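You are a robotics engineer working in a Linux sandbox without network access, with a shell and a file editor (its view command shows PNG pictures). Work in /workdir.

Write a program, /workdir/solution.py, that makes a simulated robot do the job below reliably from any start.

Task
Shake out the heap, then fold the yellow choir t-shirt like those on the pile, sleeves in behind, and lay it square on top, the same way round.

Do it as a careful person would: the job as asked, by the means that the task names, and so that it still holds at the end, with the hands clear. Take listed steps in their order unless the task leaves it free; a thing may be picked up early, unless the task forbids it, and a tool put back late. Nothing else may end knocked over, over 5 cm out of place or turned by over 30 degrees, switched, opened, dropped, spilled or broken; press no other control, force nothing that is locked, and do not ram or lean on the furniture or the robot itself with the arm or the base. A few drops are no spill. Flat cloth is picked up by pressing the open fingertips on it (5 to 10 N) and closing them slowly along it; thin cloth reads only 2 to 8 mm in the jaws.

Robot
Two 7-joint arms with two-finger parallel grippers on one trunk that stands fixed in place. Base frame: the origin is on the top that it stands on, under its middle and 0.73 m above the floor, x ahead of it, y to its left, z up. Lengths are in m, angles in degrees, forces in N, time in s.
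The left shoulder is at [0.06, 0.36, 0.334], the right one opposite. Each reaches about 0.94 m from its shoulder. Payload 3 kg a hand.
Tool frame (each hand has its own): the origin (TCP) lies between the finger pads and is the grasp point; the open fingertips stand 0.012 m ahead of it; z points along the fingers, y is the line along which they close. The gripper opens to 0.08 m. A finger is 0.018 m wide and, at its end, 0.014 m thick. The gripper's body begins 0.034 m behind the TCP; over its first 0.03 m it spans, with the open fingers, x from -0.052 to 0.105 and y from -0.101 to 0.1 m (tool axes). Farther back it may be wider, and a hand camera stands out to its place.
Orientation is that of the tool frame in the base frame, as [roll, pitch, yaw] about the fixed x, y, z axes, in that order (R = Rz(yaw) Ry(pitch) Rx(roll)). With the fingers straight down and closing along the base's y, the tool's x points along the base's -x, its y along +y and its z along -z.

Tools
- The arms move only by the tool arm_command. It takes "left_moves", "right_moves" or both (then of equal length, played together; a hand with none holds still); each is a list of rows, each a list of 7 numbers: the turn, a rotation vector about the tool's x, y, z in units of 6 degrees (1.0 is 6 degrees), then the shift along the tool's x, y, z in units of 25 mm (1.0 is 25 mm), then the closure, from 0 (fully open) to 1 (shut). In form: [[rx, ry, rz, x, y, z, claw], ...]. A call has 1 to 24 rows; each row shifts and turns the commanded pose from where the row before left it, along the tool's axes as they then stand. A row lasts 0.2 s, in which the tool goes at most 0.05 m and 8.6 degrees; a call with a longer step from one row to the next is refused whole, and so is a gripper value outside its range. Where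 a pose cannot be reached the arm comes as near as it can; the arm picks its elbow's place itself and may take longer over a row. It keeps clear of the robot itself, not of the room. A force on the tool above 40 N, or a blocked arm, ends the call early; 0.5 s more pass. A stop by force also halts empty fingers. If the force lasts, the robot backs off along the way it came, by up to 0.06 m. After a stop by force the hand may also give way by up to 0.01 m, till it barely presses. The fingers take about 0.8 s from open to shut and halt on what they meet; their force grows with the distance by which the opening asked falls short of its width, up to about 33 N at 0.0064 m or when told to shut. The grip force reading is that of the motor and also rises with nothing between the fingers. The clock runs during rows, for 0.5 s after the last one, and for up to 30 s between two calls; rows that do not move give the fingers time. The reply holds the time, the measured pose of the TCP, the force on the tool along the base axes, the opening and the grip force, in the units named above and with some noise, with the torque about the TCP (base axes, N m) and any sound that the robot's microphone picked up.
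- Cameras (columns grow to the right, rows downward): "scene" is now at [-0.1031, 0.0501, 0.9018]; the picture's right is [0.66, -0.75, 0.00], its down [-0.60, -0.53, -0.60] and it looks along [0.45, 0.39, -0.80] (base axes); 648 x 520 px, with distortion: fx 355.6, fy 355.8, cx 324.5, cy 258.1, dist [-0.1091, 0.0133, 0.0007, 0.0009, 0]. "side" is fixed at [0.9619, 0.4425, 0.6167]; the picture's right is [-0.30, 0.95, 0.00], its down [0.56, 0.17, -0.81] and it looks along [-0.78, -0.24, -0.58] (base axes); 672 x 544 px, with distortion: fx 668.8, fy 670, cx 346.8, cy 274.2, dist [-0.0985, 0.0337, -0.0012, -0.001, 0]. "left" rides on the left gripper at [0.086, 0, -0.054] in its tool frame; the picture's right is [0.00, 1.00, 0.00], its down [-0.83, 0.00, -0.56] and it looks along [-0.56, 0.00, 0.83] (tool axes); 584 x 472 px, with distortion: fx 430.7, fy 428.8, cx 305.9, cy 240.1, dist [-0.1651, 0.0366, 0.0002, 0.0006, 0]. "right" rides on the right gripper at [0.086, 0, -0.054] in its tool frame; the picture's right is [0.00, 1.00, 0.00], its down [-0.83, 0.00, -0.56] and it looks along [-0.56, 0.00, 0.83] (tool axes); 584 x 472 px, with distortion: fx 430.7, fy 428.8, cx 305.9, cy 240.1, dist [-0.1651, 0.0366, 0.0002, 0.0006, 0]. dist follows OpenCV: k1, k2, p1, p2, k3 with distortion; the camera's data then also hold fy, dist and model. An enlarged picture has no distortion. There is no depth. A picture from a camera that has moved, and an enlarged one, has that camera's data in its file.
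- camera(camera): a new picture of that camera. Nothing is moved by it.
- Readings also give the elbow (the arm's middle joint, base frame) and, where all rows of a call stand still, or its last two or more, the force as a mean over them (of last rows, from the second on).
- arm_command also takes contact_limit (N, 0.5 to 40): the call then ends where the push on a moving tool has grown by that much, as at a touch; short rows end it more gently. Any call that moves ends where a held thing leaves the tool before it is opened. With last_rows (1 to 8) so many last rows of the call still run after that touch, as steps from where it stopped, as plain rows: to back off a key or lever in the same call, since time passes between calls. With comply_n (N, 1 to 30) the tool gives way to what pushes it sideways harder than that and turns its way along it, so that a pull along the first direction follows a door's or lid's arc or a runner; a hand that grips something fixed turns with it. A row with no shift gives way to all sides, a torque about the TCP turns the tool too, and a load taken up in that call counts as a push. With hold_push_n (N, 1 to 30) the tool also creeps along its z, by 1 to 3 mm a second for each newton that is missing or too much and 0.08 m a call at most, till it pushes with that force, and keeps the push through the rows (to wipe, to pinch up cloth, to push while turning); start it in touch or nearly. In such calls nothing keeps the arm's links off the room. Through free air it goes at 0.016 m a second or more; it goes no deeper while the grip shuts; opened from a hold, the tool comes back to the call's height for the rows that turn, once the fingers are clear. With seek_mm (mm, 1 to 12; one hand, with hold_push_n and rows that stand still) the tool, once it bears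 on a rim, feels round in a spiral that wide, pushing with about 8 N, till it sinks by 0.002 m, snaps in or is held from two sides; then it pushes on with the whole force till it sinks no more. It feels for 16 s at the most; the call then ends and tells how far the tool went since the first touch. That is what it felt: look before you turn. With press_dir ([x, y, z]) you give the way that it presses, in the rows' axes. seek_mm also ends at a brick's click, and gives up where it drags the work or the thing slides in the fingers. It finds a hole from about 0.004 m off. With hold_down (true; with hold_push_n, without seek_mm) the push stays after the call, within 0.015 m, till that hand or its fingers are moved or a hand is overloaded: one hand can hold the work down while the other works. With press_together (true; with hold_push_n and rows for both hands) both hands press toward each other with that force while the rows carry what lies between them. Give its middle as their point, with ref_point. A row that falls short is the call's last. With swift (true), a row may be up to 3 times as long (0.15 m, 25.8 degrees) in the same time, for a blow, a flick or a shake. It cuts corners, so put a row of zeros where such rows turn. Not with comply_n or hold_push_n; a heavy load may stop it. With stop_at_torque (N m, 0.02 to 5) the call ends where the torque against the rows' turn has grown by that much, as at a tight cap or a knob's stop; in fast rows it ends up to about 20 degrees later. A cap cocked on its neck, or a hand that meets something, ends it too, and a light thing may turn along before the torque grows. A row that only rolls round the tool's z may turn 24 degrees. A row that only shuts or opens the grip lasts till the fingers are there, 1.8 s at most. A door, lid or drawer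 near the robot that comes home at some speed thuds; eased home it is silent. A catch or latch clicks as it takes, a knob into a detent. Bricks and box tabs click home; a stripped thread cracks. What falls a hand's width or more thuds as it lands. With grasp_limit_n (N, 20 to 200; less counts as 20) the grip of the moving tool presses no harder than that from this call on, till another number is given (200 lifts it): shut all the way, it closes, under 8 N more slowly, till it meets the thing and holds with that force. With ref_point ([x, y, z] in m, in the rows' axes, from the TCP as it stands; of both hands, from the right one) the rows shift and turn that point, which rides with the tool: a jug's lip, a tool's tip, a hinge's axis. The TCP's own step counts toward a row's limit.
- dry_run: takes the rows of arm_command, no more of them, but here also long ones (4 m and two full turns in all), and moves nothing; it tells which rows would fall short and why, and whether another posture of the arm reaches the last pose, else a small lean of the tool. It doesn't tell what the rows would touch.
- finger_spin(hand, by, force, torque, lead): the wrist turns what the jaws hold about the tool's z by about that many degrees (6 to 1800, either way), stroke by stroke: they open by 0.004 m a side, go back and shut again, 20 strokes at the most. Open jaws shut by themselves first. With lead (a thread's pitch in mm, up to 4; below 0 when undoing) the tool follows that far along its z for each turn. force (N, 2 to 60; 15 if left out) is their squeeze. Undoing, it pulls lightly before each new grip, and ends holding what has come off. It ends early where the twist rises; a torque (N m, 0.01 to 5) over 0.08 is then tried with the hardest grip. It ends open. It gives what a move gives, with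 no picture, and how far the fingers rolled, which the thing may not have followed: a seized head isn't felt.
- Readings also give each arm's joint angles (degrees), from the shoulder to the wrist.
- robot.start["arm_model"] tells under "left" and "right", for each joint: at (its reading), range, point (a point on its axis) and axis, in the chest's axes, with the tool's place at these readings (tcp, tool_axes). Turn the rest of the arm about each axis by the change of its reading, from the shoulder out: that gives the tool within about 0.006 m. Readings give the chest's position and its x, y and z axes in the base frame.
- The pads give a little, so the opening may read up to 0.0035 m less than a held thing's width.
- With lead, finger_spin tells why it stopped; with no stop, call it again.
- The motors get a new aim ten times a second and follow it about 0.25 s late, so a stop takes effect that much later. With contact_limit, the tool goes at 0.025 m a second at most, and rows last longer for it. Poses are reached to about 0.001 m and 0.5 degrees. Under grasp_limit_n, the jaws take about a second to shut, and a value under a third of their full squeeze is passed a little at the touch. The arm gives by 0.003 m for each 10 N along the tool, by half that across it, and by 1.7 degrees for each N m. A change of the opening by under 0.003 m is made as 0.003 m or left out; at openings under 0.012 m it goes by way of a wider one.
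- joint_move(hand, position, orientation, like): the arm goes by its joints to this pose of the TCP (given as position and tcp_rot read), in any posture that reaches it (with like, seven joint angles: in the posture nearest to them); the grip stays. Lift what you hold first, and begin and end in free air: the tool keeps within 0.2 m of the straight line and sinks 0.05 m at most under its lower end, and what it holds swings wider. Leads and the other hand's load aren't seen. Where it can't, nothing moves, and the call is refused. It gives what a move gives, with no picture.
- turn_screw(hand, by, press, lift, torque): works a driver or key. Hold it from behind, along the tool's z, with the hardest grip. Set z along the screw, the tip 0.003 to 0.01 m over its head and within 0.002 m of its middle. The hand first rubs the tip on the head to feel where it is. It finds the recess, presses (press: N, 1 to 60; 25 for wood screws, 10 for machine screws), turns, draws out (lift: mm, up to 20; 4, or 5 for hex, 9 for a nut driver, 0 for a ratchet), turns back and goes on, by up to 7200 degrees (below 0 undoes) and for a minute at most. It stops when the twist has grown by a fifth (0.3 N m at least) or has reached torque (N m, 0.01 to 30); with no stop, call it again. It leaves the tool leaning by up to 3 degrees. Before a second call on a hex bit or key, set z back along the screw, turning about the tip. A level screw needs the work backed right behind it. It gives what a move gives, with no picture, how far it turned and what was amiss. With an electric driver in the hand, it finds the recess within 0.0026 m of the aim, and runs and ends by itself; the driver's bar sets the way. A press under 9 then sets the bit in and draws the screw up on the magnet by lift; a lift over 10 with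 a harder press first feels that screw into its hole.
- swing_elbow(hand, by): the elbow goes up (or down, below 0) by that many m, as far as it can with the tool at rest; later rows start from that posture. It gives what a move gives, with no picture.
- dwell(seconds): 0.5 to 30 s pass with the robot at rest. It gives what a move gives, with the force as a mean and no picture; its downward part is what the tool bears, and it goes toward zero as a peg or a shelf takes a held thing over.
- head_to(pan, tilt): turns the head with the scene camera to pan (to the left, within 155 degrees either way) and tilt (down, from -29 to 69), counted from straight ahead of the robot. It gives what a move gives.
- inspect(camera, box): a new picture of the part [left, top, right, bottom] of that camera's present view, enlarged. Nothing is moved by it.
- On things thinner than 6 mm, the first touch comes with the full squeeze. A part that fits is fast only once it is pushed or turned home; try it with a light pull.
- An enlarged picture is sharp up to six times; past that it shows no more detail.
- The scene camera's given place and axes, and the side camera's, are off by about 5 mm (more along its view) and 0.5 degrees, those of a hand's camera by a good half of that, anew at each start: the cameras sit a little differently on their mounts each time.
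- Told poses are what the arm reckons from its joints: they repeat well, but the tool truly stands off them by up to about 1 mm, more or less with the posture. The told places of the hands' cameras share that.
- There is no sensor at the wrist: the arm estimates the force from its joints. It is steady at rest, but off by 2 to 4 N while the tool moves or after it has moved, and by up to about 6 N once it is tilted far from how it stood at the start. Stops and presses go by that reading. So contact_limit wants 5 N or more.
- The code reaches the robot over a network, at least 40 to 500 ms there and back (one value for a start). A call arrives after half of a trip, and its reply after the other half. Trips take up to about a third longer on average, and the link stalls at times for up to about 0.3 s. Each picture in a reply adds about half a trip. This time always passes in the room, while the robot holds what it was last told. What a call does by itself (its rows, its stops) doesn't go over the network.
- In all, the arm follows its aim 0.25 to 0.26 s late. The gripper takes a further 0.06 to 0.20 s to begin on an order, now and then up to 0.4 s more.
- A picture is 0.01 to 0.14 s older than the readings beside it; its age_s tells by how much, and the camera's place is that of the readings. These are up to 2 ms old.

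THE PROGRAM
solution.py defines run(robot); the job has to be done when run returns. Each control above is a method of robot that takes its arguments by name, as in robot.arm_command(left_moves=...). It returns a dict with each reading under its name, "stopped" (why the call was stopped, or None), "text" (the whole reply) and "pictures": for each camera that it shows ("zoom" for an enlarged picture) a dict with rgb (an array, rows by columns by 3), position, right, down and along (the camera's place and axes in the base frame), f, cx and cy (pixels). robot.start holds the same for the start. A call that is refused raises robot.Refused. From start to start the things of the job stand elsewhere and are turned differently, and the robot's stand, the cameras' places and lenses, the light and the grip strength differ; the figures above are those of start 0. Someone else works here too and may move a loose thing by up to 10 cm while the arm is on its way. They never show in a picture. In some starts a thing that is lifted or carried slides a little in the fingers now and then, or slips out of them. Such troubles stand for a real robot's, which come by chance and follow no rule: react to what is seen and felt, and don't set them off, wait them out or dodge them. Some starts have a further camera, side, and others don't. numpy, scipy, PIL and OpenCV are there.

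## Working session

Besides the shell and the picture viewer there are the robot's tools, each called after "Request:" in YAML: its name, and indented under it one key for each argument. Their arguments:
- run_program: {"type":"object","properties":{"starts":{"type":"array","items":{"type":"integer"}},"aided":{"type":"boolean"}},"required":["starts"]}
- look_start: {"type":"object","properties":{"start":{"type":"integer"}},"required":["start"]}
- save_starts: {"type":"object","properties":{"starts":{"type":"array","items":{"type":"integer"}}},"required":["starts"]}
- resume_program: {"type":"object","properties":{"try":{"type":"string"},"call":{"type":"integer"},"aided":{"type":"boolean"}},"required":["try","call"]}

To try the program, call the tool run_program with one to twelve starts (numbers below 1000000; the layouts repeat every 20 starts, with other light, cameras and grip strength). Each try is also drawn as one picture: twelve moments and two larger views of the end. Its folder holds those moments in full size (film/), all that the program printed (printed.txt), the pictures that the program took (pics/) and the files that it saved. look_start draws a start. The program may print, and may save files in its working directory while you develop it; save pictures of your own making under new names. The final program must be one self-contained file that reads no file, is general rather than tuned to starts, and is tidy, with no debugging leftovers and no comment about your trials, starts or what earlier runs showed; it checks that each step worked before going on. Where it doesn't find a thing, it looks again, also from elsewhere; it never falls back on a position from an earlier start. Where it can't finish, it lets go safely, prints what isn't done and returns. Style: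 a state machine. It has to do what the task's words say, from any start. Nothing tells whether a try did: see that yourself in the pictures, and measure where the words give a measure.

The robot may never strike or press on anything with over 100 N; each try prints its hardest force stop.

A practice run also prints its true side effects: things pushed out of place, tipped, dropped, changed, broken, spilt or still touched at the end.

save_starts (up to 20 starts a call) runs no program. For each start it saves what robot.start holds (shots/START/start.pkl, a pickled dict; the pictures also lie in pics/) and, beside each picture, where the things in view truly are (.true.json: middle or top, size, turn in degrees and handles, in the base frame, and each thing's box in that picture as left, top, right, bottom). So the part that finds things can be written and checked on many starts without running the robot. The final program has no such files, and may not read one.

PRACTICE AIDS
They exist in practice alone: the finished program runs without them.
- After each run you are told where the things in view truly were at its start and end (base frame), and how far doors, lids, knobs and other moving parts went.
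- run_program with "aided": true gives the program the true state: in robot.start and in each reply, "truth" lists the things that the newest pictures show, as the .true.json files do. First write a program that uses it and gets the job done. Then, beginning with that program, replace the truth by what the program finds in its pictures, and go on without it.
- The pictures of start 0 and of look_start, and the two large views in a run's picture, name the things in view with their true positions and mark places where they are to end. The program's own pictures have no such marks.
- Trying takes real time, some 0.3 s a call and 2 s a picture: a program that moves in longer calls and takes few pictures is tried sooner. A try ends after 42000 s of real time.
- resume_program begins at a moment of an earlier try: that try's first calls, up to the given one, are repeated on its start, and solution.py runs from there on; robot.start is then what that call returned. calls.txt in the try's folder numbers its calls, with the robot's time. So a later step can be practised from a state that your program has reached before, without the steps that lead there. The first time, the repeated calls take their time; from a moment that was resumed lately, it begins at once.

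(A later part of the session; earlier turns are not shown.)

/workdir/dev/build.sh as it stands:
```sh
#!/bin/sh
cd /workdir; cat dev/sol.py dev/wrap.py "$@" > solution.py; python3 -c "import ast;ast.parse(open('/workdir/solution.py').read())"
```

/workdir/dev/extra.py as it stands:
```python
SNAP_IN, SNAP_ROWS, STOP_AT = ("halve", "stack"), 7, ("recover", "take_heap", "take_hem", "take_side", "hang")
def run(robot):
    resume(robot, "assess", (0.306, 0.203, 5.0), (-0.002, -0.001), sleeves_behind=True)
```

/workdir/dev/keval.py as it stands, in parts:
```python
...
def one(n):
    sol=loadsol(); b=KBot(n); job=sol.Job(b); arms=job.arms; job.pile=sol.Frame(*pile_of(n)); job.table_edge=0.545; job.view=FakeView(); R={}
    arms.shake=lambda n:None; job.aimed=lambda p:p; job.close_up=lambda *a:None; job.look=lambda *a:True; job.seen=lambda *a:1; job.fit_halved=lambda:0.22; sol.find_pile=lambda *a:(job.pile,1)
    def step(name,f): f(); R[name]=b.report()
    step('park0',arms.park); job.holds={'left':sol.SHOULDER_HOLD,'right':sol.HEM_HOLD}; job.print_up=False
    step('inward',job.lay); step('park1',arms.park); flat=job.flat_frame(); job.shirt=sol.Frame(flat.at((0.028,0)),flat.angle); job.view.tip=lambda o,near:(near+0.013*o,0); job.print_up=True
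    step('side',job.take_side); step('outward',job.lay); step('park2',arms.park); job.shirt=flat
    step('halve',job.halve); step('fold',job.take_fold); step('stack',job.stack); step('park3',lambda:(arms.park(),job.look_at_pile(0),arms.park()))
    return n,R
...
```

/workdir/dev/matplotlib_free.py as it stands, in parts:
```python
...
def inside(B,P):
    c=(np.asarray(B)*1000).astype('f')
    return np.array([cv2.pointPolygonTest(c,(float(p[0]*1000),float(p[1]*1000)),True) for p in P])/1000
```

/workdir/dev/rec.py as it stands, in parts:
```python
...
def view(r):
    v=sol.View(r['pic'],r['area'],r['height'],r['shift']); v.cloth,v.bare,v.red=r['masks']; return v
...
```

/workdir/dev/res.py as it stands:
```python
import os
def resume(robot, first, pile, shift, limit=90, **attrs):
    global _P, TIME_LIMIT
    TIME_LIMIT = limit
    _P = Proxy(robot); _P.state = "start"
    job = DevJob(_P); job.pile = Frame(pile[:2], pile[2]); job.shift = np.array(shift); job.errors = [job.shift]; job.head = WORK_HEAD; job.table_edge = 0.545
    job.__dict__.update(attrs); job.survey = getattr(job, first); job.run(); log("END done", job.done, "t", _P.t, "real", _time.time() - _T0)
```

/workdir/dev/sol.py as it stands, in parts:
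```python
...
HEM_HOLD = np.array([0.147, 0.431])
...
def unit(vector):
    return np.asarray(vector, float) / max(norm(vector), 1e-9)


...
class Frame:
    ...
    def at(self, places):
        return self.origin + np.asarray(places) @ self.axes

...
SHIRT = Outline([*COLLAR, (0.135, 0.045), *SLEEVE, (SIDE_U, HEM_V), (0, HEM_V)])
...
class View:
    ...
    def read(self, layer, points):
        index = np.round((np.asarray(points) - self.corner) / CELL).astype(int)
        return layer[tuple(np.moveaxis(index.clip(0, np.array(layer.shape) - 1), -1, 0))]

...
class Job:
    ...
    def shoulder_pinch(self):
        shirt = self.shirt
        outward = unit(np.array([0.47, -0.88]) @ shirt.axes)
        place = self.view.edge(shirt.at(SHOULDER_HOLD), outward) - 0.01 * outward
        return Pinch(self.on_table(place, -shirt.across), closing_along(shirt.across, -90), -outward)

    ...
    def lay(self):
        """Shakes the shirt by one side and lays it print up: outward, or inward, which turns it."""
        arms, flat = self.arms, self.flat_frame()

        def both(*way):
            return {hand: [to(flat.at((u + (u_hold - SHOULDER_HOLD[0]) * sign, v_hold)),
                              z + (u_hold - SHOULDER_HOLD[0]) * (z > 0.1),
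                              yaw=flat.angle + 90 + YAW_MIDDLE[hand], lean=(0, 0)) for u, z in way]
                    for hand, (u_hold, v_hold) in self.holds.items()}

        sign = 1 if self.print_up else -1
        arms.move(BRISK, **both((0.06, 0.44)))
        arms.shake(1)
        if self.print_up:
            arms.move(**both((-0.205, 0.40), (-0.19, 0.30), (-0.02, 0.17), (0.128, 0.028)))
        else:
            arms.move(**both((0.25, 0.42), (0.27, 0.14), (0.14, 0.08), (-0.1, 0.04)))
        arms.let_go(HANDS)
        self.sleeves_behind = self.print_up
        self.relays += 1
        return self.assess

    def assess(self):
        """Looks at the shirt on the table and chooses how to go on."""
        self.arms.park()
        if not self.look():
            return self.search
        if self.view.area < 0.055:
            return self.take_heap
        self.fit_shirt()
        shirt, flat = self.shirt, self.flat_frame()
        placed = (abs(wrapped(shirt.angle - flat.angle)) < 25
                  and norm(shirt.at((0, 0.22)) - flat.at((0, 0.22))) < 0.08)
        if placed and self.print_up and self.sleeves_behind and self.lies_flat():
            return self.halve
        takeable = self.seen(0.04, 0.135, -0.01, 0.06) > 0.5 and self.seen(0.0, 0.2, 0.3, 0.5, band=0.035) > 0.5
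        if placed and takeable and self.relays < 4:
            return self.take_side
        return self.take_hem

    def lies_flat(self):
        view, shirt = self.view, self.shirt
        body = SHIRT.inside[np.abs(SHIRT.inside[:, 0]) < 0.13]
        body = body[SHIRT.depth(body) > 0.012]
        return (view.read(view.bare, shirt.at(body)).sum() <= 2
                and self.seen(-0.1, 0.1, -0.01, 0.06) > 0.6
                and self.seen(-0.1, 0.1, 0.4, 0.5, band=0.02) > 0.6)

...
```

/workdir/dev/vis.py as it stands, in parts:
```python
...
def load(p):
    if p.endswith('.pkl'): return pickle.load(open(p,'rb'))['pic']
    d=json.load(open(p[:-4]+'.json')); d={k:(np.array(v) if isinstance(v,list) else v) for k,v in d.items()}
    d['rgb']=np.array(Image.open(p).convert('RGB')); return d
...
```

```bash
cd /workdir/dev; grep -n "\.41\|\.42\|\.40" cloth.py mock.py render.py free.py | cut -c1-220; sed -n 1,40p cloth.py | cut -c1-220; tail -20 /tmp/m/r5_4/log.txt | cut -c1-200
```

```text
cloth.py:5:L=0.42
mock.py:37:        X[:,:2]+=[min(0.425,0.54-X[:,0].max()),max(0.47,s.pc[1]+0.12-X[:,1].min())]; c.X[:]=X; c.V[:]=0; c.mem[:]=0; c.run(100,s.OB)
mock.py:154:        it+=[(*capsule([0.2,-0.34,-0.03],[0.2,-0.40,-0.03],0.07),(0.6,0.27,0.08),True),(*capsule([0,0,0],[-0.15,0,0.8],0.03),(0.3,0.3,0.33),False),(*boxmesh([0.05,0,0.02],[0.05,0.027,0.02]),(0.4,0.4,0.45),Fal
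import numpy as np, cv2
from jit import *
from scipy.spatial import Delaunay
from matplotlib_free import inside
L=0.42
HALF=np.array([(0.051,0.0),(0.135,0.045),(0.247,0.11),(0.203,0.194),(0.160,0.178),(0.156,L)])
def seg(a,b,h):
    n=max(1,int(round(np.linalg.norm(np.subtract(b,a))/h))); return [tuple(np.round(np.array(a)+(np.array(b)-a)*k/n,6)) for k in range(n)]
def neck(depth,h):
    n=6 if depth<0.03 else 8
    t=np.linspace(0,np.pi,n+1)[:-1]
    return [(round(-0.051*np.cos(a),6),round(depth*np.sin(a),6)) for a in t] if depth>0.03 else [(round(u,6),round(depth*(1-(u/0.051)**2),6)) for u in np.linspace(-0.051,0.051,n+1)[:-1]]
def build(h=0.02):
    UV=[];side=[];T=[];TS=[];key={}
    M=HALF*[-1,1]; ring=[*HALF,*M[::-1]]
    opened={2,5,8}
    for sd in (0,1):
        B=[];S=[]
        for k in range(len(ring)-1):
            p=seg(ring[k],ring[k+1],h); B+=p; S+=[True]+[k not in opened]*(len(p)-1)
        p=neck(0.058 if sd==0 else 0.016,h); B+=p; S+=[True]+[False]*(len(p)-1)
        B=np.array(B); rng=np.random.default_rng(sd)
        g=np.array([((a+0.5*(b%2)+0.25*sd)*h,(b+0.45*sd)*h*0.866) for a in range(-20,20) for b in range(40)]); g+=rng.normal(size=g.shape)*h*0.07
        g=g[inside(B,g)>0.62*h]; P=np.vstack([B,g]); ids=[]
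        for k,p in enumerate(P):
            sh=k<len(B) and S[k]; kk=tuple(np.round(p,5))
            if sh and kk in key: ids.append(key[kk]); continue
            if sh: key[kk]=len(UV)
            ids.append(len(UV)); UV.append(p); side.append(2 if sh else sd)
        t=Delaunay(P).simplices; t=t[inside(B,P[t].mean(1))>1e-4]
        e1,e2=P[t[:,1]]-P[t[:,0]],P[t[:,2]]-P[t[:,0]]; a=e1[:,0]*e2[:,1]-e1[:,1]*e2[:,0]
        t=np.where(((a>0)==(sd==1))[:,None],t,t[:,::-1]); t=np.array(ids)[t]; T+=list(t); TS+=[sd]*len(t)
    return np.array(UV),np.array(side),np.array(T,np.int32),np.array(TS)
INSIDE=-1; NG=32768; CELL=0.025; MC=10
@jit
def detect(X:vp,V:vp,T:ip,UV:vp,n:i,nt:i,head:ip,nxt:ip,CI:ip,CF:vp,mem:ip,old:ip,cap:i,h:f,tau:f):
    for k in range(n):
        p=X[k]*(1/CELL)
        c=(ifloor(p.x)&31)|(ifloor(p.y)&31)<<5|(ifloor(p.z)&31)<<10
        nxt[k]=head[c]
== assess after #63 t=60.4 holding=[]
    look True area 0.123 edge 0.536 shift [0.0, 0.0] truth [[0.28200000524520874, -0.45399999618530273, 0.0010000000474974513], [0.5590000152587891, -0.3790000081062317, -0.03999999910593033], [0.4129
    fit [0.337, -0.006] -77.5 match 0.438
    print_up True red 293 right at [-0.036, 0.549]
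    seen (0.04, 0.135, -0.01, 0.06) 1.0
    seen (0.0, 0.2, 0.3, 0.5) 0.516
== take_side after #64 t=60.6 holding=[]
   TROUBLE Trouble('there is no corner to take')
== recover after #64 t=60.6 holding=[]
  #65 t=61.7 r=20 a | l2 [0.44, 0.27, 0.28] F[0, 0, 0.0] g35.0 e0.02,0.40 q3=-12 | r2 [0.42, -0.55, 0.25] F[0, 0, 0.0] g35.0 e0.03,-0.39 q3=-22
== assess after #65 t=61.7 holding=[]
    look True area 0.123 edge 0.536 shift [0.0, 0.0] truth [[0.28200000524520874, -0.45399999618530273, 0.0010000000474974513], [0.5590000152587891, -0.3790000081062317, -0.03999999910593033], [0.4129
    fit [0.337, -0.006] -77.5 match 0.438
    print_up True red 298 right at [-0.036, 0.549]
    seen (0.04, 0.135, -0.01, 0.06) 1.0
    seen (0.0, 0.2, 0.3, 0.5) 0.516
== take_side after #66 t=62.0 holding=[]
   TROUBLE Trouble('there is no corner to take')
  #67 t=63.1 r=20 a | l2 [0.44, 0.27, 0.28] F[0, 0, 0.0] g35.0 e0.02,0.40 q3=-12 | r2 [0.42, -0.55, 0.25] F[0, 0, 0.0] g35.0 e0.03,-0.39 q3=-22
END done False t 63.1 real 20.118
```

```bash
cd /workdir/dev; sed -i 's/^L=0.42$/L=0.443/' cloth.py; rm -f heaps/*; sed -i 's/job.fit_halved=lambda:0.22/job.fit_halved=lambda:0.232/' keval.py; python3 - <<'E'
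s=open('sol.py').read()
s=s.replace('''        shirt = self.shirt
        outward = unit(shirt.across + shirt.along)
        tip, _ = self.view.tip(outward, shirt.at(HEM_HOLD))''','''        shirt = self.shirt
        self.relays += 1
        outward = unit(shirt.across + shirt.along)
        tip, _ = self.view.tip(outward, shirt.at(HEM_HOLD), 0.08)''')
s=s.replace("        self.sleeves_behind = self.print_up\n        self.relays += 1\n","        self.sleeves_behind = self.print_up\n").replace("self.relays < 4","self.relays < 3")
open('sol.py','w').write(s)
E
./build.sh; python3 keval.py "range(20)" | tail -4; python3 mrun.py "[(0,1),(5,4)]" "dict(layers='all',limit=100,flat=1)" 2>&1 | tail;  python3 sheet.py /tmp/m/r0_1 /tmp/m/r5_4
```

```text
   !! t=18.7 room/own right  [0.02  0.224 0.152] [ 0.28 -0.41  0.43] [  -4.  -47.   -7.  143.   -3.  104. -110.]
Done: the shirt lies folded on the pile.

--- 5,4 t=108 real=54 L467 W476 e71,-494,309,-207 c-177 h-22
survey <lambda> assess take_side lay assess take_side lay assess take_hem hang take_second_corner spread take_shoulder lay
   !! t=18.9 room/own right  [0.02  0.241 0.142] [ 0.26 -0.46  0.42] [ -11.  -48.  -11.  144.   -5.  105. -119.]
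   !! t=41.9 room/own right  [0.018 0.254 0.091] [ 0.21 -0.47  0.37] [ -16.  -50.  -17.  152.   -6.  107. -125.]
   !! t=96.4 room/own right  [0.019 0.154 0.159] [ 0.32 -0.41  0.43] [ 14. -49. -16. 142. -10.  97. -98.]
Not done: the shirt does not lie folded on the pile.
multiprocessing.pool.RemoteTraceback: 
"""
Traceback (most recent call last):
  File "/workdir/dev/keval.py", line 12, in one
    step('side',job.take_side); step('outward',job.lay); step('park2',arms.park); job.shirt=flat
    ~~~~^^^^^^^^^^^^^^^^^^^^^^
  File "/workdir/dev/keval.py", line 9, in step
    def step(name,f): f(); R[name]=b.report()
                      ~^^
  File "/workdir/dev/sol.py", line 904, in take_side
    tip, _ = self.view.tip(outward, shirt.at(HEM_HOLD), 0.08)
             ~~~~~~~~~~~~~^^^^^^^^^^^^^^^^^^^^^^^^^^^^^^^^^^^
TypeError: one.<locals>.<lambda>() takes 2 positional arguments but 3 were given
"""

The above exception was the direct cause of the following exception:

Traceback (most recent call last):
  File "/workdir/dev/keval.py", line 17, in <module>
    with Pool(2) as p: R=p.map(one,N)
                         ~~~~~^^^^^^^
TypeError: one.<locals>.<lambda>() takes 2 positional arguments but 3 were given
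```

View /workdir/dev/v.png

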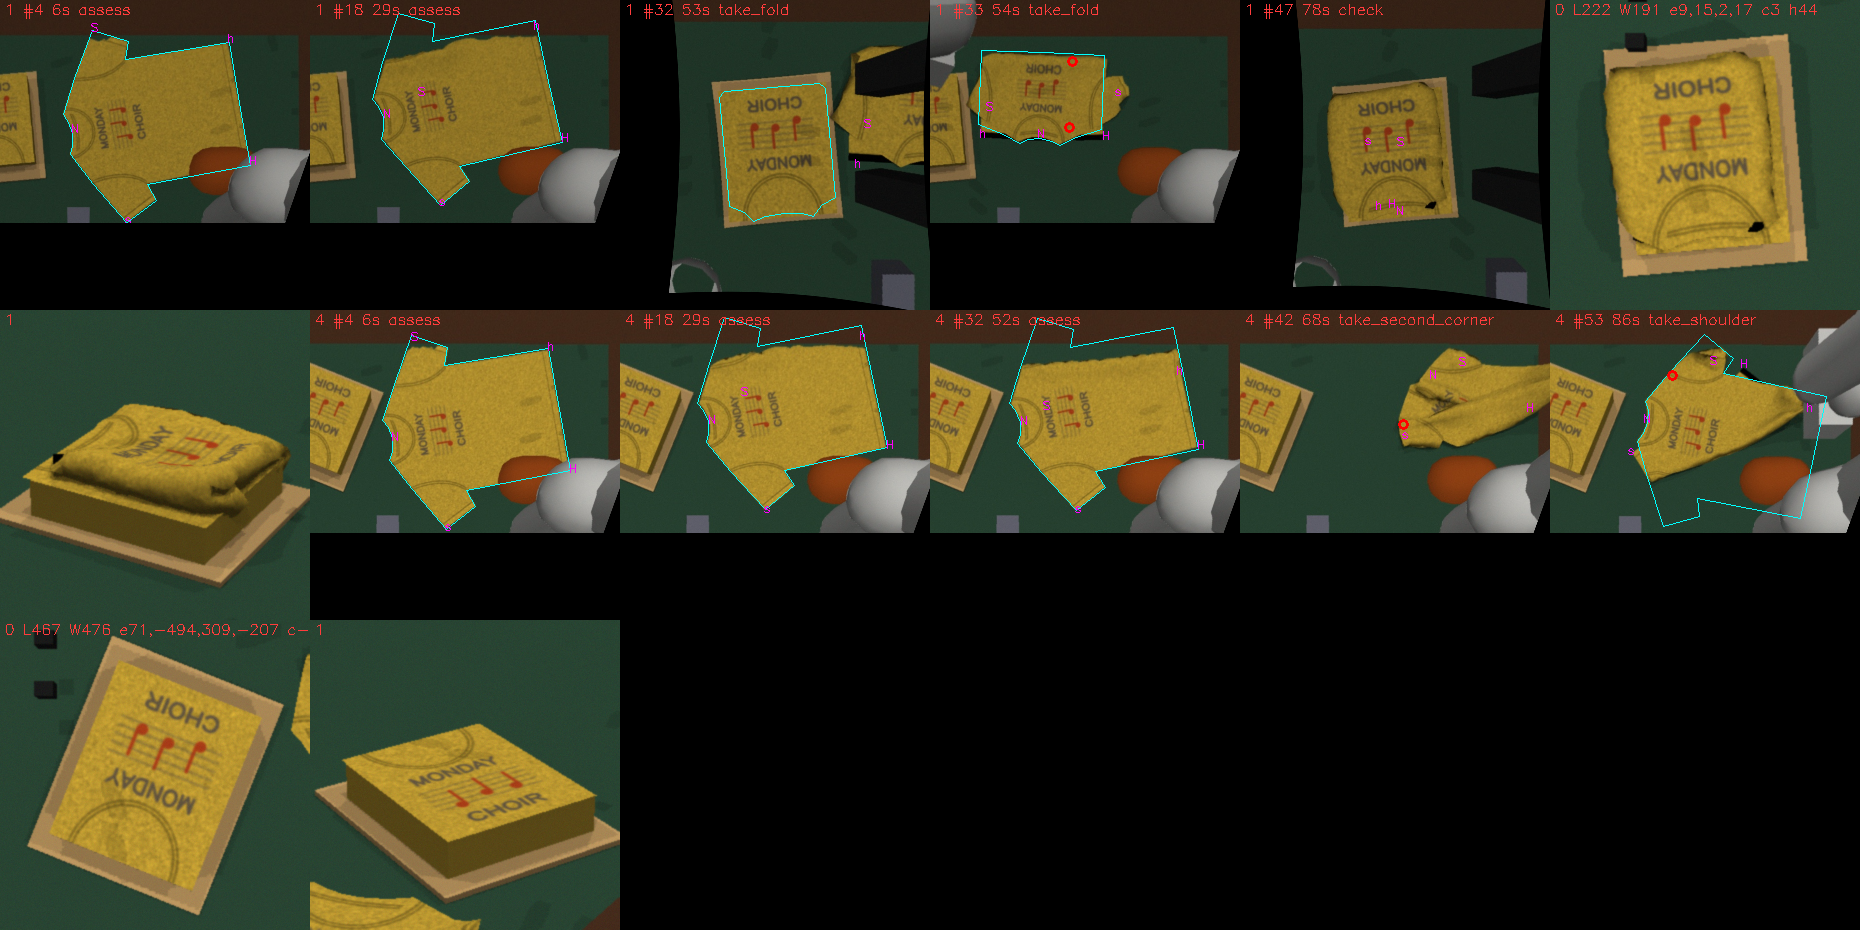

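```bash
cd /workdir/dev; sed -i 's/lambda o,near:/lambda o,near,r=0:/' keval.py; python3 - <<'E'
s=open('sol.py').read()
s=s.replace("np.abs(SHIRT.inside[:, 0]) < 0.13]","np.abs(SHIRT.inside[:, 0] + 0.012) < 0.12]")
open('sol.py','w').write(s)
E
python3 keval.py "range(20)" | tail -4; ./build.sh dev/res.py dev/extra.py
```

```text
halve     meet   15@5 (5,6) own   67@13 wall   69@5  shelf   94@16 err    0@7  rate   30@5  l3  -11@11 r3  -44@6  jm 20
fold      meet   11@5 (5,6) own   99@5  wall   87@0  shelf  183@5  err    0@13 rate   26@5  l3   24@6  r3  -50@6  jm 66
stack     meet  -37@13(5,6) own   65@5  wall   61@13 shelf   46@5  err    0@6  rate   46@5  l3   25@12 r3   67@18 jm 0
park3     meet  -26@13(5,6) own  175@16 wall  133@18 shelf  207@9  err    0@0  rate    0@0  l3    0@0  r3    0@0  jm 80
```

Request:
resume_program:
  try: "013_start0"
  call: 63
  aided: true

```text
start 0: the program ran to its end; ended at 131 s after 8 calls; force stops 1, the hardest at 48 N; side effects: none; picture: runs/014_start0/film.png
truly, at the start (base frame, m): yellow choir t-shirt middle [0.422, 0.481, 0.03], its own corners (two of the hem, then the upper outer ends) [[0.432, 0.512, 0.002], [0.444, 0.454, 0.002], [0.433, 0.37, 0.001], [0.373, 0.517, 0.001]], the middle of its top edge [0.415, 0.463, 0.052], 20% lying open; folded choir t-shirt middle [0.306, 0.203, 0.037], turned 95.0 degrees; folded choir t-shirt middle [0.303, 0.199, 0.016], turned 93.0 degrees; shirt board middle [0.307, 0.202, 0.003], turned 94.0 degrees
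truly, at the end (base frame, m): yellow choir t-shirt middle [0.352, -0.167, 0.004], its own corners (two of the hem, then the upper outer ends) [[0.259, -0.424, 0.01], [0.548, -0.333, 0.01], [0.431, -0.01, 0.001], [0.165, -0.131, 0.004]], the middle of its top edge [0.302, 0.021, 0.002], 91% lying open; folded choir t-shirt middle [0.306, 0.203, 0.037], turned 95.0 degrees; folded choir t-shirt middle [0.303, 0.199, 0.016], turned 93.0 degrees
truly, parts that move: brown master box left back ear turns from 90 (shut) to 0 (open) degrees: 0 at the start, 0 to 0 on the way, 0 at the end
halve: the shirt slipped out of the fingers
```

```bash
cd /workdir; ls runs/014_start0 runs/014_start0/pics; cut -c1-330 runs/014_start0/log.txt; cat runs/014_start0/printed.txt
```

```text
runs/014_start0:
calls.pkl
calls.txt
film
film.png
log.txt
pics
printed.txt
solution.py
v000.pkl
v001.pkl
v002.pkl

runs/014_start0/pics:
081_zoom.json
081_zoom.png
083_zoom.json
083_zoom.png
086_left.json
086_left.png
087_right.json
087_right.png
== assess after #0 t=119.2 holding=[]
    look True area 0.138 edge 0.54 shift [-0.002, -0.001] truth [[0.261, -0.428, 0.01], [0.542, -0.339, 0.011], [0.427, -0.006, 0.001], [0.163, -0.128, 0.004]] neck [0.301, 0.025, 0.002] open 0.91
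    fit [0.299, 0.039] -74.5 match 0.674
    print_up True red 238 right at [-0.041, 0.6]
    seen (-0.1, 0.1, -0.01, 0.06) 1.0
    seen (-0.1, 0.1, 0.4, 0.5) 1.0
== halve after #1 t=119.2 holding=[]
    pinch left [0.506, -0.144] yaw -164.5
    pinch right [0.214, -0.225] yaw 15.5
  #2 t=122.0 r=1592 a | l6 [0.505, -0.145, 0.11] F[1.4, 0.4, 0.2] g35.1 e0.26,0.17 q3=5 | r6 [0.214, -0.226, 0.11] F[0.4, -0.3, 0.6] g35.1 e0.04,-0.31 q3=38
  #3 t=123.9 r=1597 j | r0 [0.214, -0.225, 0.11] F[0.5, 2.5, 1.8] g35.1 e0.07,-0.35 q3=3
    offset [-0.004, -0.004] agree 0.958
    offset [0.0, 0.0] agree 0.997
  #6 t=128.0 r=1641 a | l4 [0.504, -0.145, 0.016] F[1.4, 0.0, 1.7] g34.0 e0.28,0.15 q3=5 | r4 [0.215, -0.225, 0.017] F[1.7, -1.7, 25.9] g34.8 e0.18,-0.27 q3=2
  #7 t=128.8 r=1655 a | l7 [0.504, -0.144, 0.016] F[0.7, 0.1, 2.6] g21.6 e0.28,0.15 q3=5 | r7 [0.215, -0.225, 0.018] F[1.1, -0.3, 9.1] g21.9 e0.18,-0.27 q3=2 stopped in row 1 (right hand): the force on the tool passed its limit at 48 N (the readings are from after the stop); the commanded pose is now the measured one
  #8 t=131.0 r=1677 a | l7 [0.495, -0.128, 0.25] F[1.5, -0.3, 0.9] g0.0 e0.22,0.21 q3=4 | r7 [0.22, -0.237, 0.249] F[-2.2, 1.6, -0.2] g0.0 e-0.04,-0.43 q3=0
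   TROUBLE Trouble('the shirt slipped out of the fingers')
== recover after #8 t=131.0 holding=[]
END done True t 131.0 real 1677.194
halve: the shirt slipped out of the fingers
```

View /workdir/runs/014_start0/film.png

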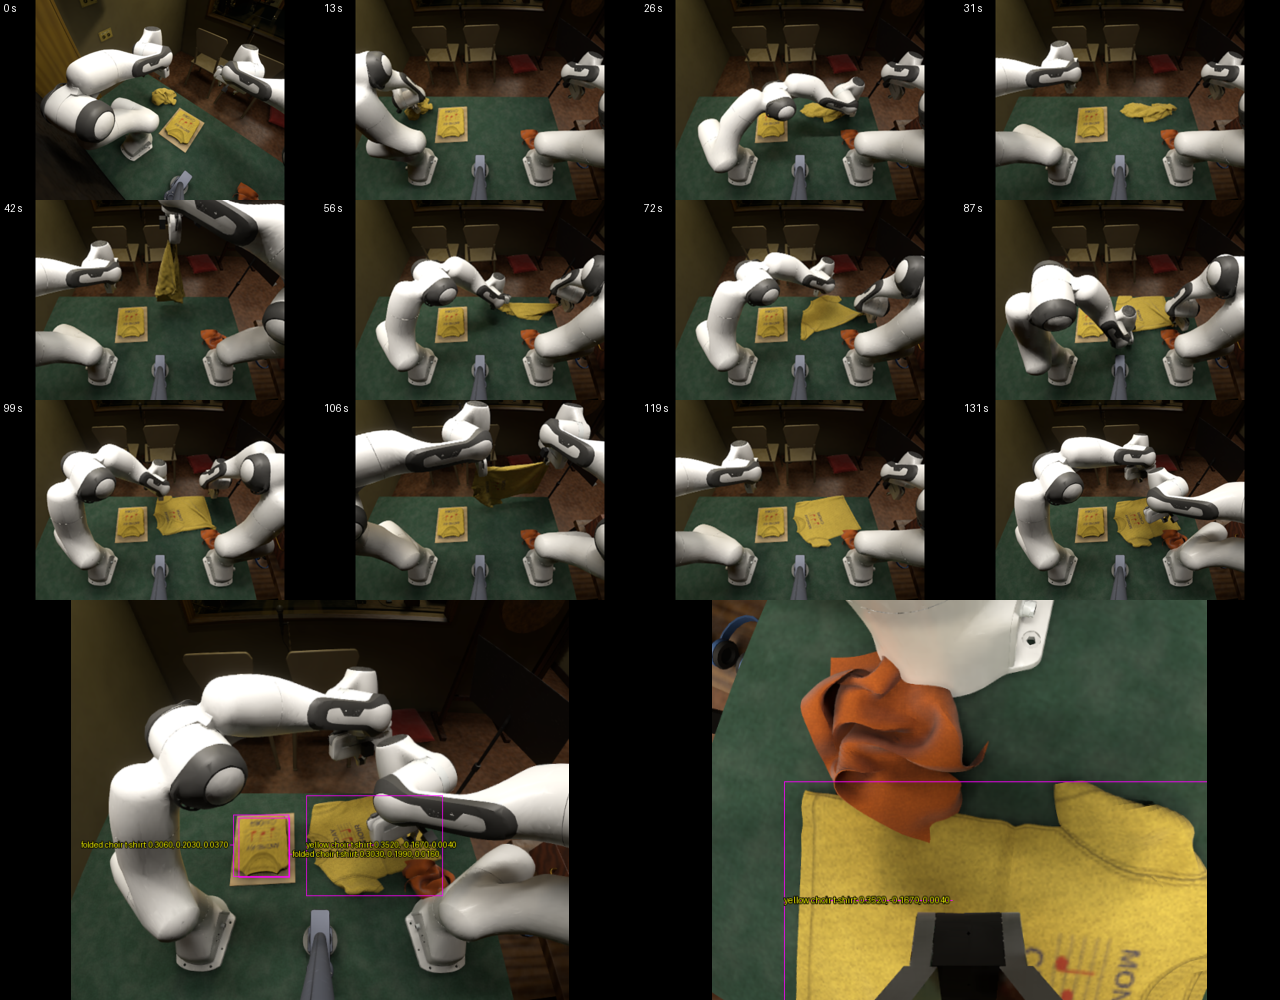

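```bash
cd /workdir; python3 - <<'E'
import pickle,numpy as np
from scipy.spatial.transform import Rotation as R
for n,name,k,r in pickle.load(open('runs/014_start0/calls.pkl','rb')):
    if name in('arm_command','joint_move'):
        for h in('left','right'):
            M=R.from_euler('xyz',r[h+'_tcp_rot'],degrees=True).as_matrix()
            print(n,h,r[h+'_position'],'z',M[:,2].round(3),'y',M[:,1].round(3),'F',r[h+'_contact_force'],'T',r[h+'_ft_torque'],r[h+'_joint angles'])
        if n in(6,7): print(np.round(k['right_moves'],2)); print(r['text'][:400])
E
grep -h -B1 " [lr]7 " runs/013_start*/log.txt | grep -E " [lr][345] " | sed -E 's/.*a \| //; s/ e-?[0-9.]+,-?[0-9.]+ q3=-?[0-9]+//g' | awk '{print}' | head -70
```

```text
2 left [0.5047, -0.1446, 0.1103] z [-0.295 -0.08  -0.952] y [ 0.262 -0.965 -0.   ] F [1.4, 0.4, 0.2] T [0.29, 0.1, 0.1] [41.1, 42.1, 4.9, 88.9, 14.2, 58.8, -128.2]
2 right [0.2141, -0.2257, 0.1102] z [-0.411 -0.312 -0.857] y [-0.306  0.932 -0.193] F [0.4, -0.3, 0.6] T [0.09, -0.02, -0.05] [6.5, -13.9, 37.6, 169.7, 12.8, 53.5, 15.0]
3 left [0.5043, -0.1439, 0.1102] z [-0.295 -0.08  -0.952] y [ 0.261 -0.965 -0.   ] F [0.6, -0.3, 0.0] T [0.32, 0.04, 0.11] [41.1, 42.0, 4.9, 89.1, 14.2, 58.7, -128.3]
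3 right [0.2143, -0.2252, 0.1105] z [-0.408 -0.311 -0.858] y [-0.308  0.932 -0.192] F [0.5, 2.5, 1.8] T [-0.07, -0.06, 0.0] [37.8, -11.5, 2.7, 170.0, 2.6, 52.4, 22.7]
6 left [0.5037, -0.1446, 0.016] z [-0.299 -0.079 -0.951] y [ 0.26  -0.966 -0.002] F [1.4, 0.0, 1.7] T [0.22, -0.06, -0.08] [41.7, 52.4, 4.6, 86.0, 15.0, 52.0, -130.5]
6 right [0.2149, -0.2251, 0.0172] z [-0.464 -0.125 -0.877] y [-0.263  0.965  0.002] F [1.7, -1.7, 25.9] T [0.11, -0.58, -0.06] [36.2, 12.2, 2.2, 168.5, 22.9, 27.9, 0.1]
[[-0.92 -0.01 -0.23 -0.73  0.3   1.31  0.57]
 [-0.92  0.   -0.23 -0.73  0.15  1.34  0.57]
 [ 0.    0.    0.   -0.24  0.    0.44  0.57]
 [ 0.    0.    0.   -0.1   0.    0.18  0.57]]
time_s: 128.0
left_position: [0.5037, -0.1446, 0.016]
left_tcp_rot: [-179.9, 18.0, 15.1]
left_contact_force: [1.4, 0.0, 1.7]
left_ft_torque: [0.22, -0.06, -0.08]
left_finger_gap: 0.034
left_grasp_force: 0.1
left_joint angles: [41.7, 52.4, 4.6, 86.0, 15.0, 52.0, -130.5]
left_elbow: [0.2799, 0.1549, 0.462]
right_position: [0.2149, -0.2251, 0.0172]
right_tcp_rot: [179.9, -28.7, -164.7]
right_contact_
7 left [0.5036, -0.1442, 0.0161] z [-0.299 -0.077 -0.951] y [ 0.259 -0.966 -0.003] F [0.7, 0.1, 2.6] T [0.27, -0.08, -0.1] [41.7, 52.4, 4.6, 86.0, 15.0, 52.1, -130.4]
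7 right [0.2152, -0.2247, 0.0176] z [-0.461 -0.124 -0.879] y [-0.263  0.965  0.002] F [1.1, -0.3, 9.1] T [0.2, -0.1, -0.14] [36.2, 12.0, 2.2, 168.6, 22.9, 27.8, 0.2]
[[-0.03 -0.04 -0.01  0.05 -0.   -0.19  0.68]
 [ 0.03  0.04  0.01  0.04 -0.    0.02  0.79]
 [-0.03 -0.04 -0.01 -0.04  0.   -0.02  0.89]
 [ 0.03  0.04  0.01  0.04 -0.    0.02  1.  ]
 [-0.03 -0.04 -0.01 -0.04  0.   -0.02  1.  ]
 [ 0.03  0.04  0.01  0.04 -0.    0.02  1.  ]
 [ 0.    0.    0.    0.39 -0.   -0.71  1.  ]]
time_s: 128.8
left_position: [0.5036, -0.1442, 0.0161]
left_tcp_rot: [-179.8, 18.0, 15.1]
left_contact_force: [0.7, 0.1, 2.6]
left_ft_torque: [0.27, -0.08, -0.1]
left_finger_gap: 0.0216
left_grasp_force: 0.3
left_joint angles: [41.7, 52.4, 4.6, 86.0, 15.0, 52.1, -130.4]
left_elbow: [0.2799, 0.1549, 0.462]
right_position: [0.2152, -0.2247, 0.0176]
right_tcp_rot: [179.9, -28.5, -164.7]
right_contact
8 left [0.4951, -0.1283, 0.2498] z [-0.272 -0.076 -0.959] y [ 0.368 -0.929 -0.03 ] F [1.5, -0.3, 0.9] T [0.24, -0.09, -0.13] [41.5, 27.5, 3.6, 91.5, 13.4, 69.7, -118.9]
8 right [0.2202, -0.2373, 0.2489] z [-0.434 -0.294 -0.852] y [-0.4    0.91  -0.111] F [-2.2, 1.6, -0.2] T [-0.08, -0.15, -0.02] [36.1, -36.3, 0.2, 163.4, 1.3, 84.4, 13.9]
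r4 [0.407, -0.011, 0.015] F[-1.6, 0.2, 7.5] g34.0
l4 [0.467, -0.11, 0.016] F[2.5, 0.1, 4.6] g32.9
l4 [0.528, -0.173, 0.014] F[1.9, -0.7, 4.6] g32.7
l4 [0.507, 0.016, 0.014] F[1.1, -1.2, 4.9] g32.7 | r4 [0.526, -0.338, 0.015] F[-1.5, 1.2, 7.2] g31.9
l4 [0.428, 0.027, 0.014] F[0.4, -0.3, 6.0] g34.0 | r4 [0.529, -0.344, 0.016] F[-1.8, -0.1, 7.1] g34.0
r4 [0.518, -0.361, 0.015] F[0.8, 2.1, 5.8] g32.7
l4 [0.373, -0.201, 0.014] F[2.6, -0.3, 6.4] g34.8
l4 [0.533, -0.143, 0.014] F[1.3, 0.2, 5.1] g32.7
r4 [0.325, -0.436, 0.015] F[-4.4, 2.4, 23.7] g34.6
r4 [0.404, -0.019, 0.017] F[-2.2, -1.3, 13.6] g34.0
l4 [0.424, -0.19, 0.019] F[-3.0, 2.0, 11.5] g34.8
r4 [0.519, -0.243, 0.015] F[0.9, 0.7, 5.4] g33.3
l4 [0.44, -0.16, 0.014] F[1.0, -0.4, 3.8] g35.2
l4 [0.51, -0.144, 0.014] F[0.5, -0.3, 2.5] g32.6
r4 [0.532, -0.298, 0.018] F[-2.3, -0.3, 14.8] g33.7
l4 [0.28, -0.266, 0.015] F[-2.0, 0.9, 9.4] g34.8
r4 [0.198, -0.067, 0.015] F[-1.1, 0.6, 11.7] g34.0
l4 [0.363, -0.148, 0.015] F[0.8, 1.8, 7.9] g35.2
r4 [0.373, -0.121, 0.016] F[-1.0, 0.0, 6.9] g34.4
l4 [0.522, -0.203, 0.016] F[-0.8, -0.9, 6.5] g34.7
r4 [0.209, -0.037, 0.015] F[-0.1, 2.1, 5.0] g34.4
l4 [0.46, -0.149, 0.014] F[0.4, 0.0, 8.3] g34.7
l4 [0.541, -0.188, 0.014] F[0.1, -0.8, 4.8] g34.7
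l4 [0.46, 0.015, 0.014] F[-0.5, -1.3, 6.8] g35.7 | r4 [0.545, -0.306, 0.016] F[-1.3, -0.2, 9.4] g32.5
r4 [0.522, -0.292, 0.018] F[-1.7, -0.6, 11.6] g32.9
l4 [0.373, -0.231, 0.016] F[0.5, 0.2, 10.5] g34.4
l4 [0.423, -0.117, 0.014] F[0.8, -2.0, 5.6] g32.5
r4 [0.412, -0.139, 0.019] F[-1.9, -0.3, 9.5] g34.2
l4 [0.379, -0.166, 0.016] F[-1.9, 2.2, 7.4] g33.6
r4 [0.535, -0.024, 0.015] F[-0.9, 1.0, 5.9] g33.6
l4 [0.348, -0.17, 0.016] F[-0.2, 1.1, 4.8] g34.9
r4 [0.496, -0.159, 0.014] F[-1.9, -1.1, 7.1] g33.3
l4 [0.381, -0.16, 0.015] F[-1.4, 0.9, 4.2] g35.2
r4 [0.518, -0.009, 0.015] F[-0.7, 0.6, 2.5] g35.2
l4 [0.366, -0.139, 0.015] F[-0.8, 0.4, 5.8] g34.9
l4 [0.539, -0.145, 0.015] F[0.5, 0.1, 5.8] g31.7
l4 [0.462, -0.001, 0.014] F[-0.7, 1.8, 9.6] g35.5 | r4 [0.547, -0.363, 0.014] F[-2.5, 0.7, 9.5] g35.2
r4 [0.384, -0.197, 0.015] F[-1.5, -1.3, 8.0] g34.2
l4 [0.392, -0.19, 0.016] F[-0.3, 0.0, 8.8] g35.3
r4 [0.198, -0.046, 0.017] F[-1.4, 1.4, 5.8] g35.3
l4 [0.395, -0.206, 0.017] F[0.8, -1.5, 6.5] g35.1
r4 [0.491, -0.067, 0.015] F[-0.2, -0.2, 5.5] g33.4
l4 [0.382, -0.162, 0.016] F[-2.3, 0.5, 9.3] g34.4
l4 [0.541, -0.189, 0.015] F[0.6, -1.6, 4.0] g32.1
l4 [0.517, -0.051, 0.015] F[-1.4, 0.0, 4.4] g32.8 | r4 [0.532, -0.364, 0.016] F[-1.9, 0.6, 9.1] g32.3
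r4 [0.392, -0.114, 0.018] F[-0.5, -2.6, 10.3] g34.3
l4 [0.453, -0.155, 0.015] F[-0.5, -1.3, 2.0] g32.0
r4 [0.177, -0.025, 0.016] F[-0.9, -4.8, 10.1] g35.0
l4 [0.502, -0.149, 0.017] F[-1.5, 3.0, 9.0] g34.3
r4 [0.493, -0.206, 0.016] F[0.0, -3.0, 7.5] g35.0
l4 [0.415, -0.199, 0.015] F[-0.8, 1.2, 5.7] g33.7
r4 [0.206, -0.087, 0.018] F[0.6, 1.3, 16.6] g34.3
l4 [0.45, -0.166, 0.015] F[-0.2, 1.2, 3.6] g34.0
r4 [0.512, -0.151, 0.015] F[0.6, -1.4, 4.8] g32.3
l4 [0.394, -0.146, 0.014] F[-1.4, -1.3, 3.3] g33.3
r4 [0.209, -0.026, 0.016] F[-0.9, -2.6, 8.2] g35.3
```

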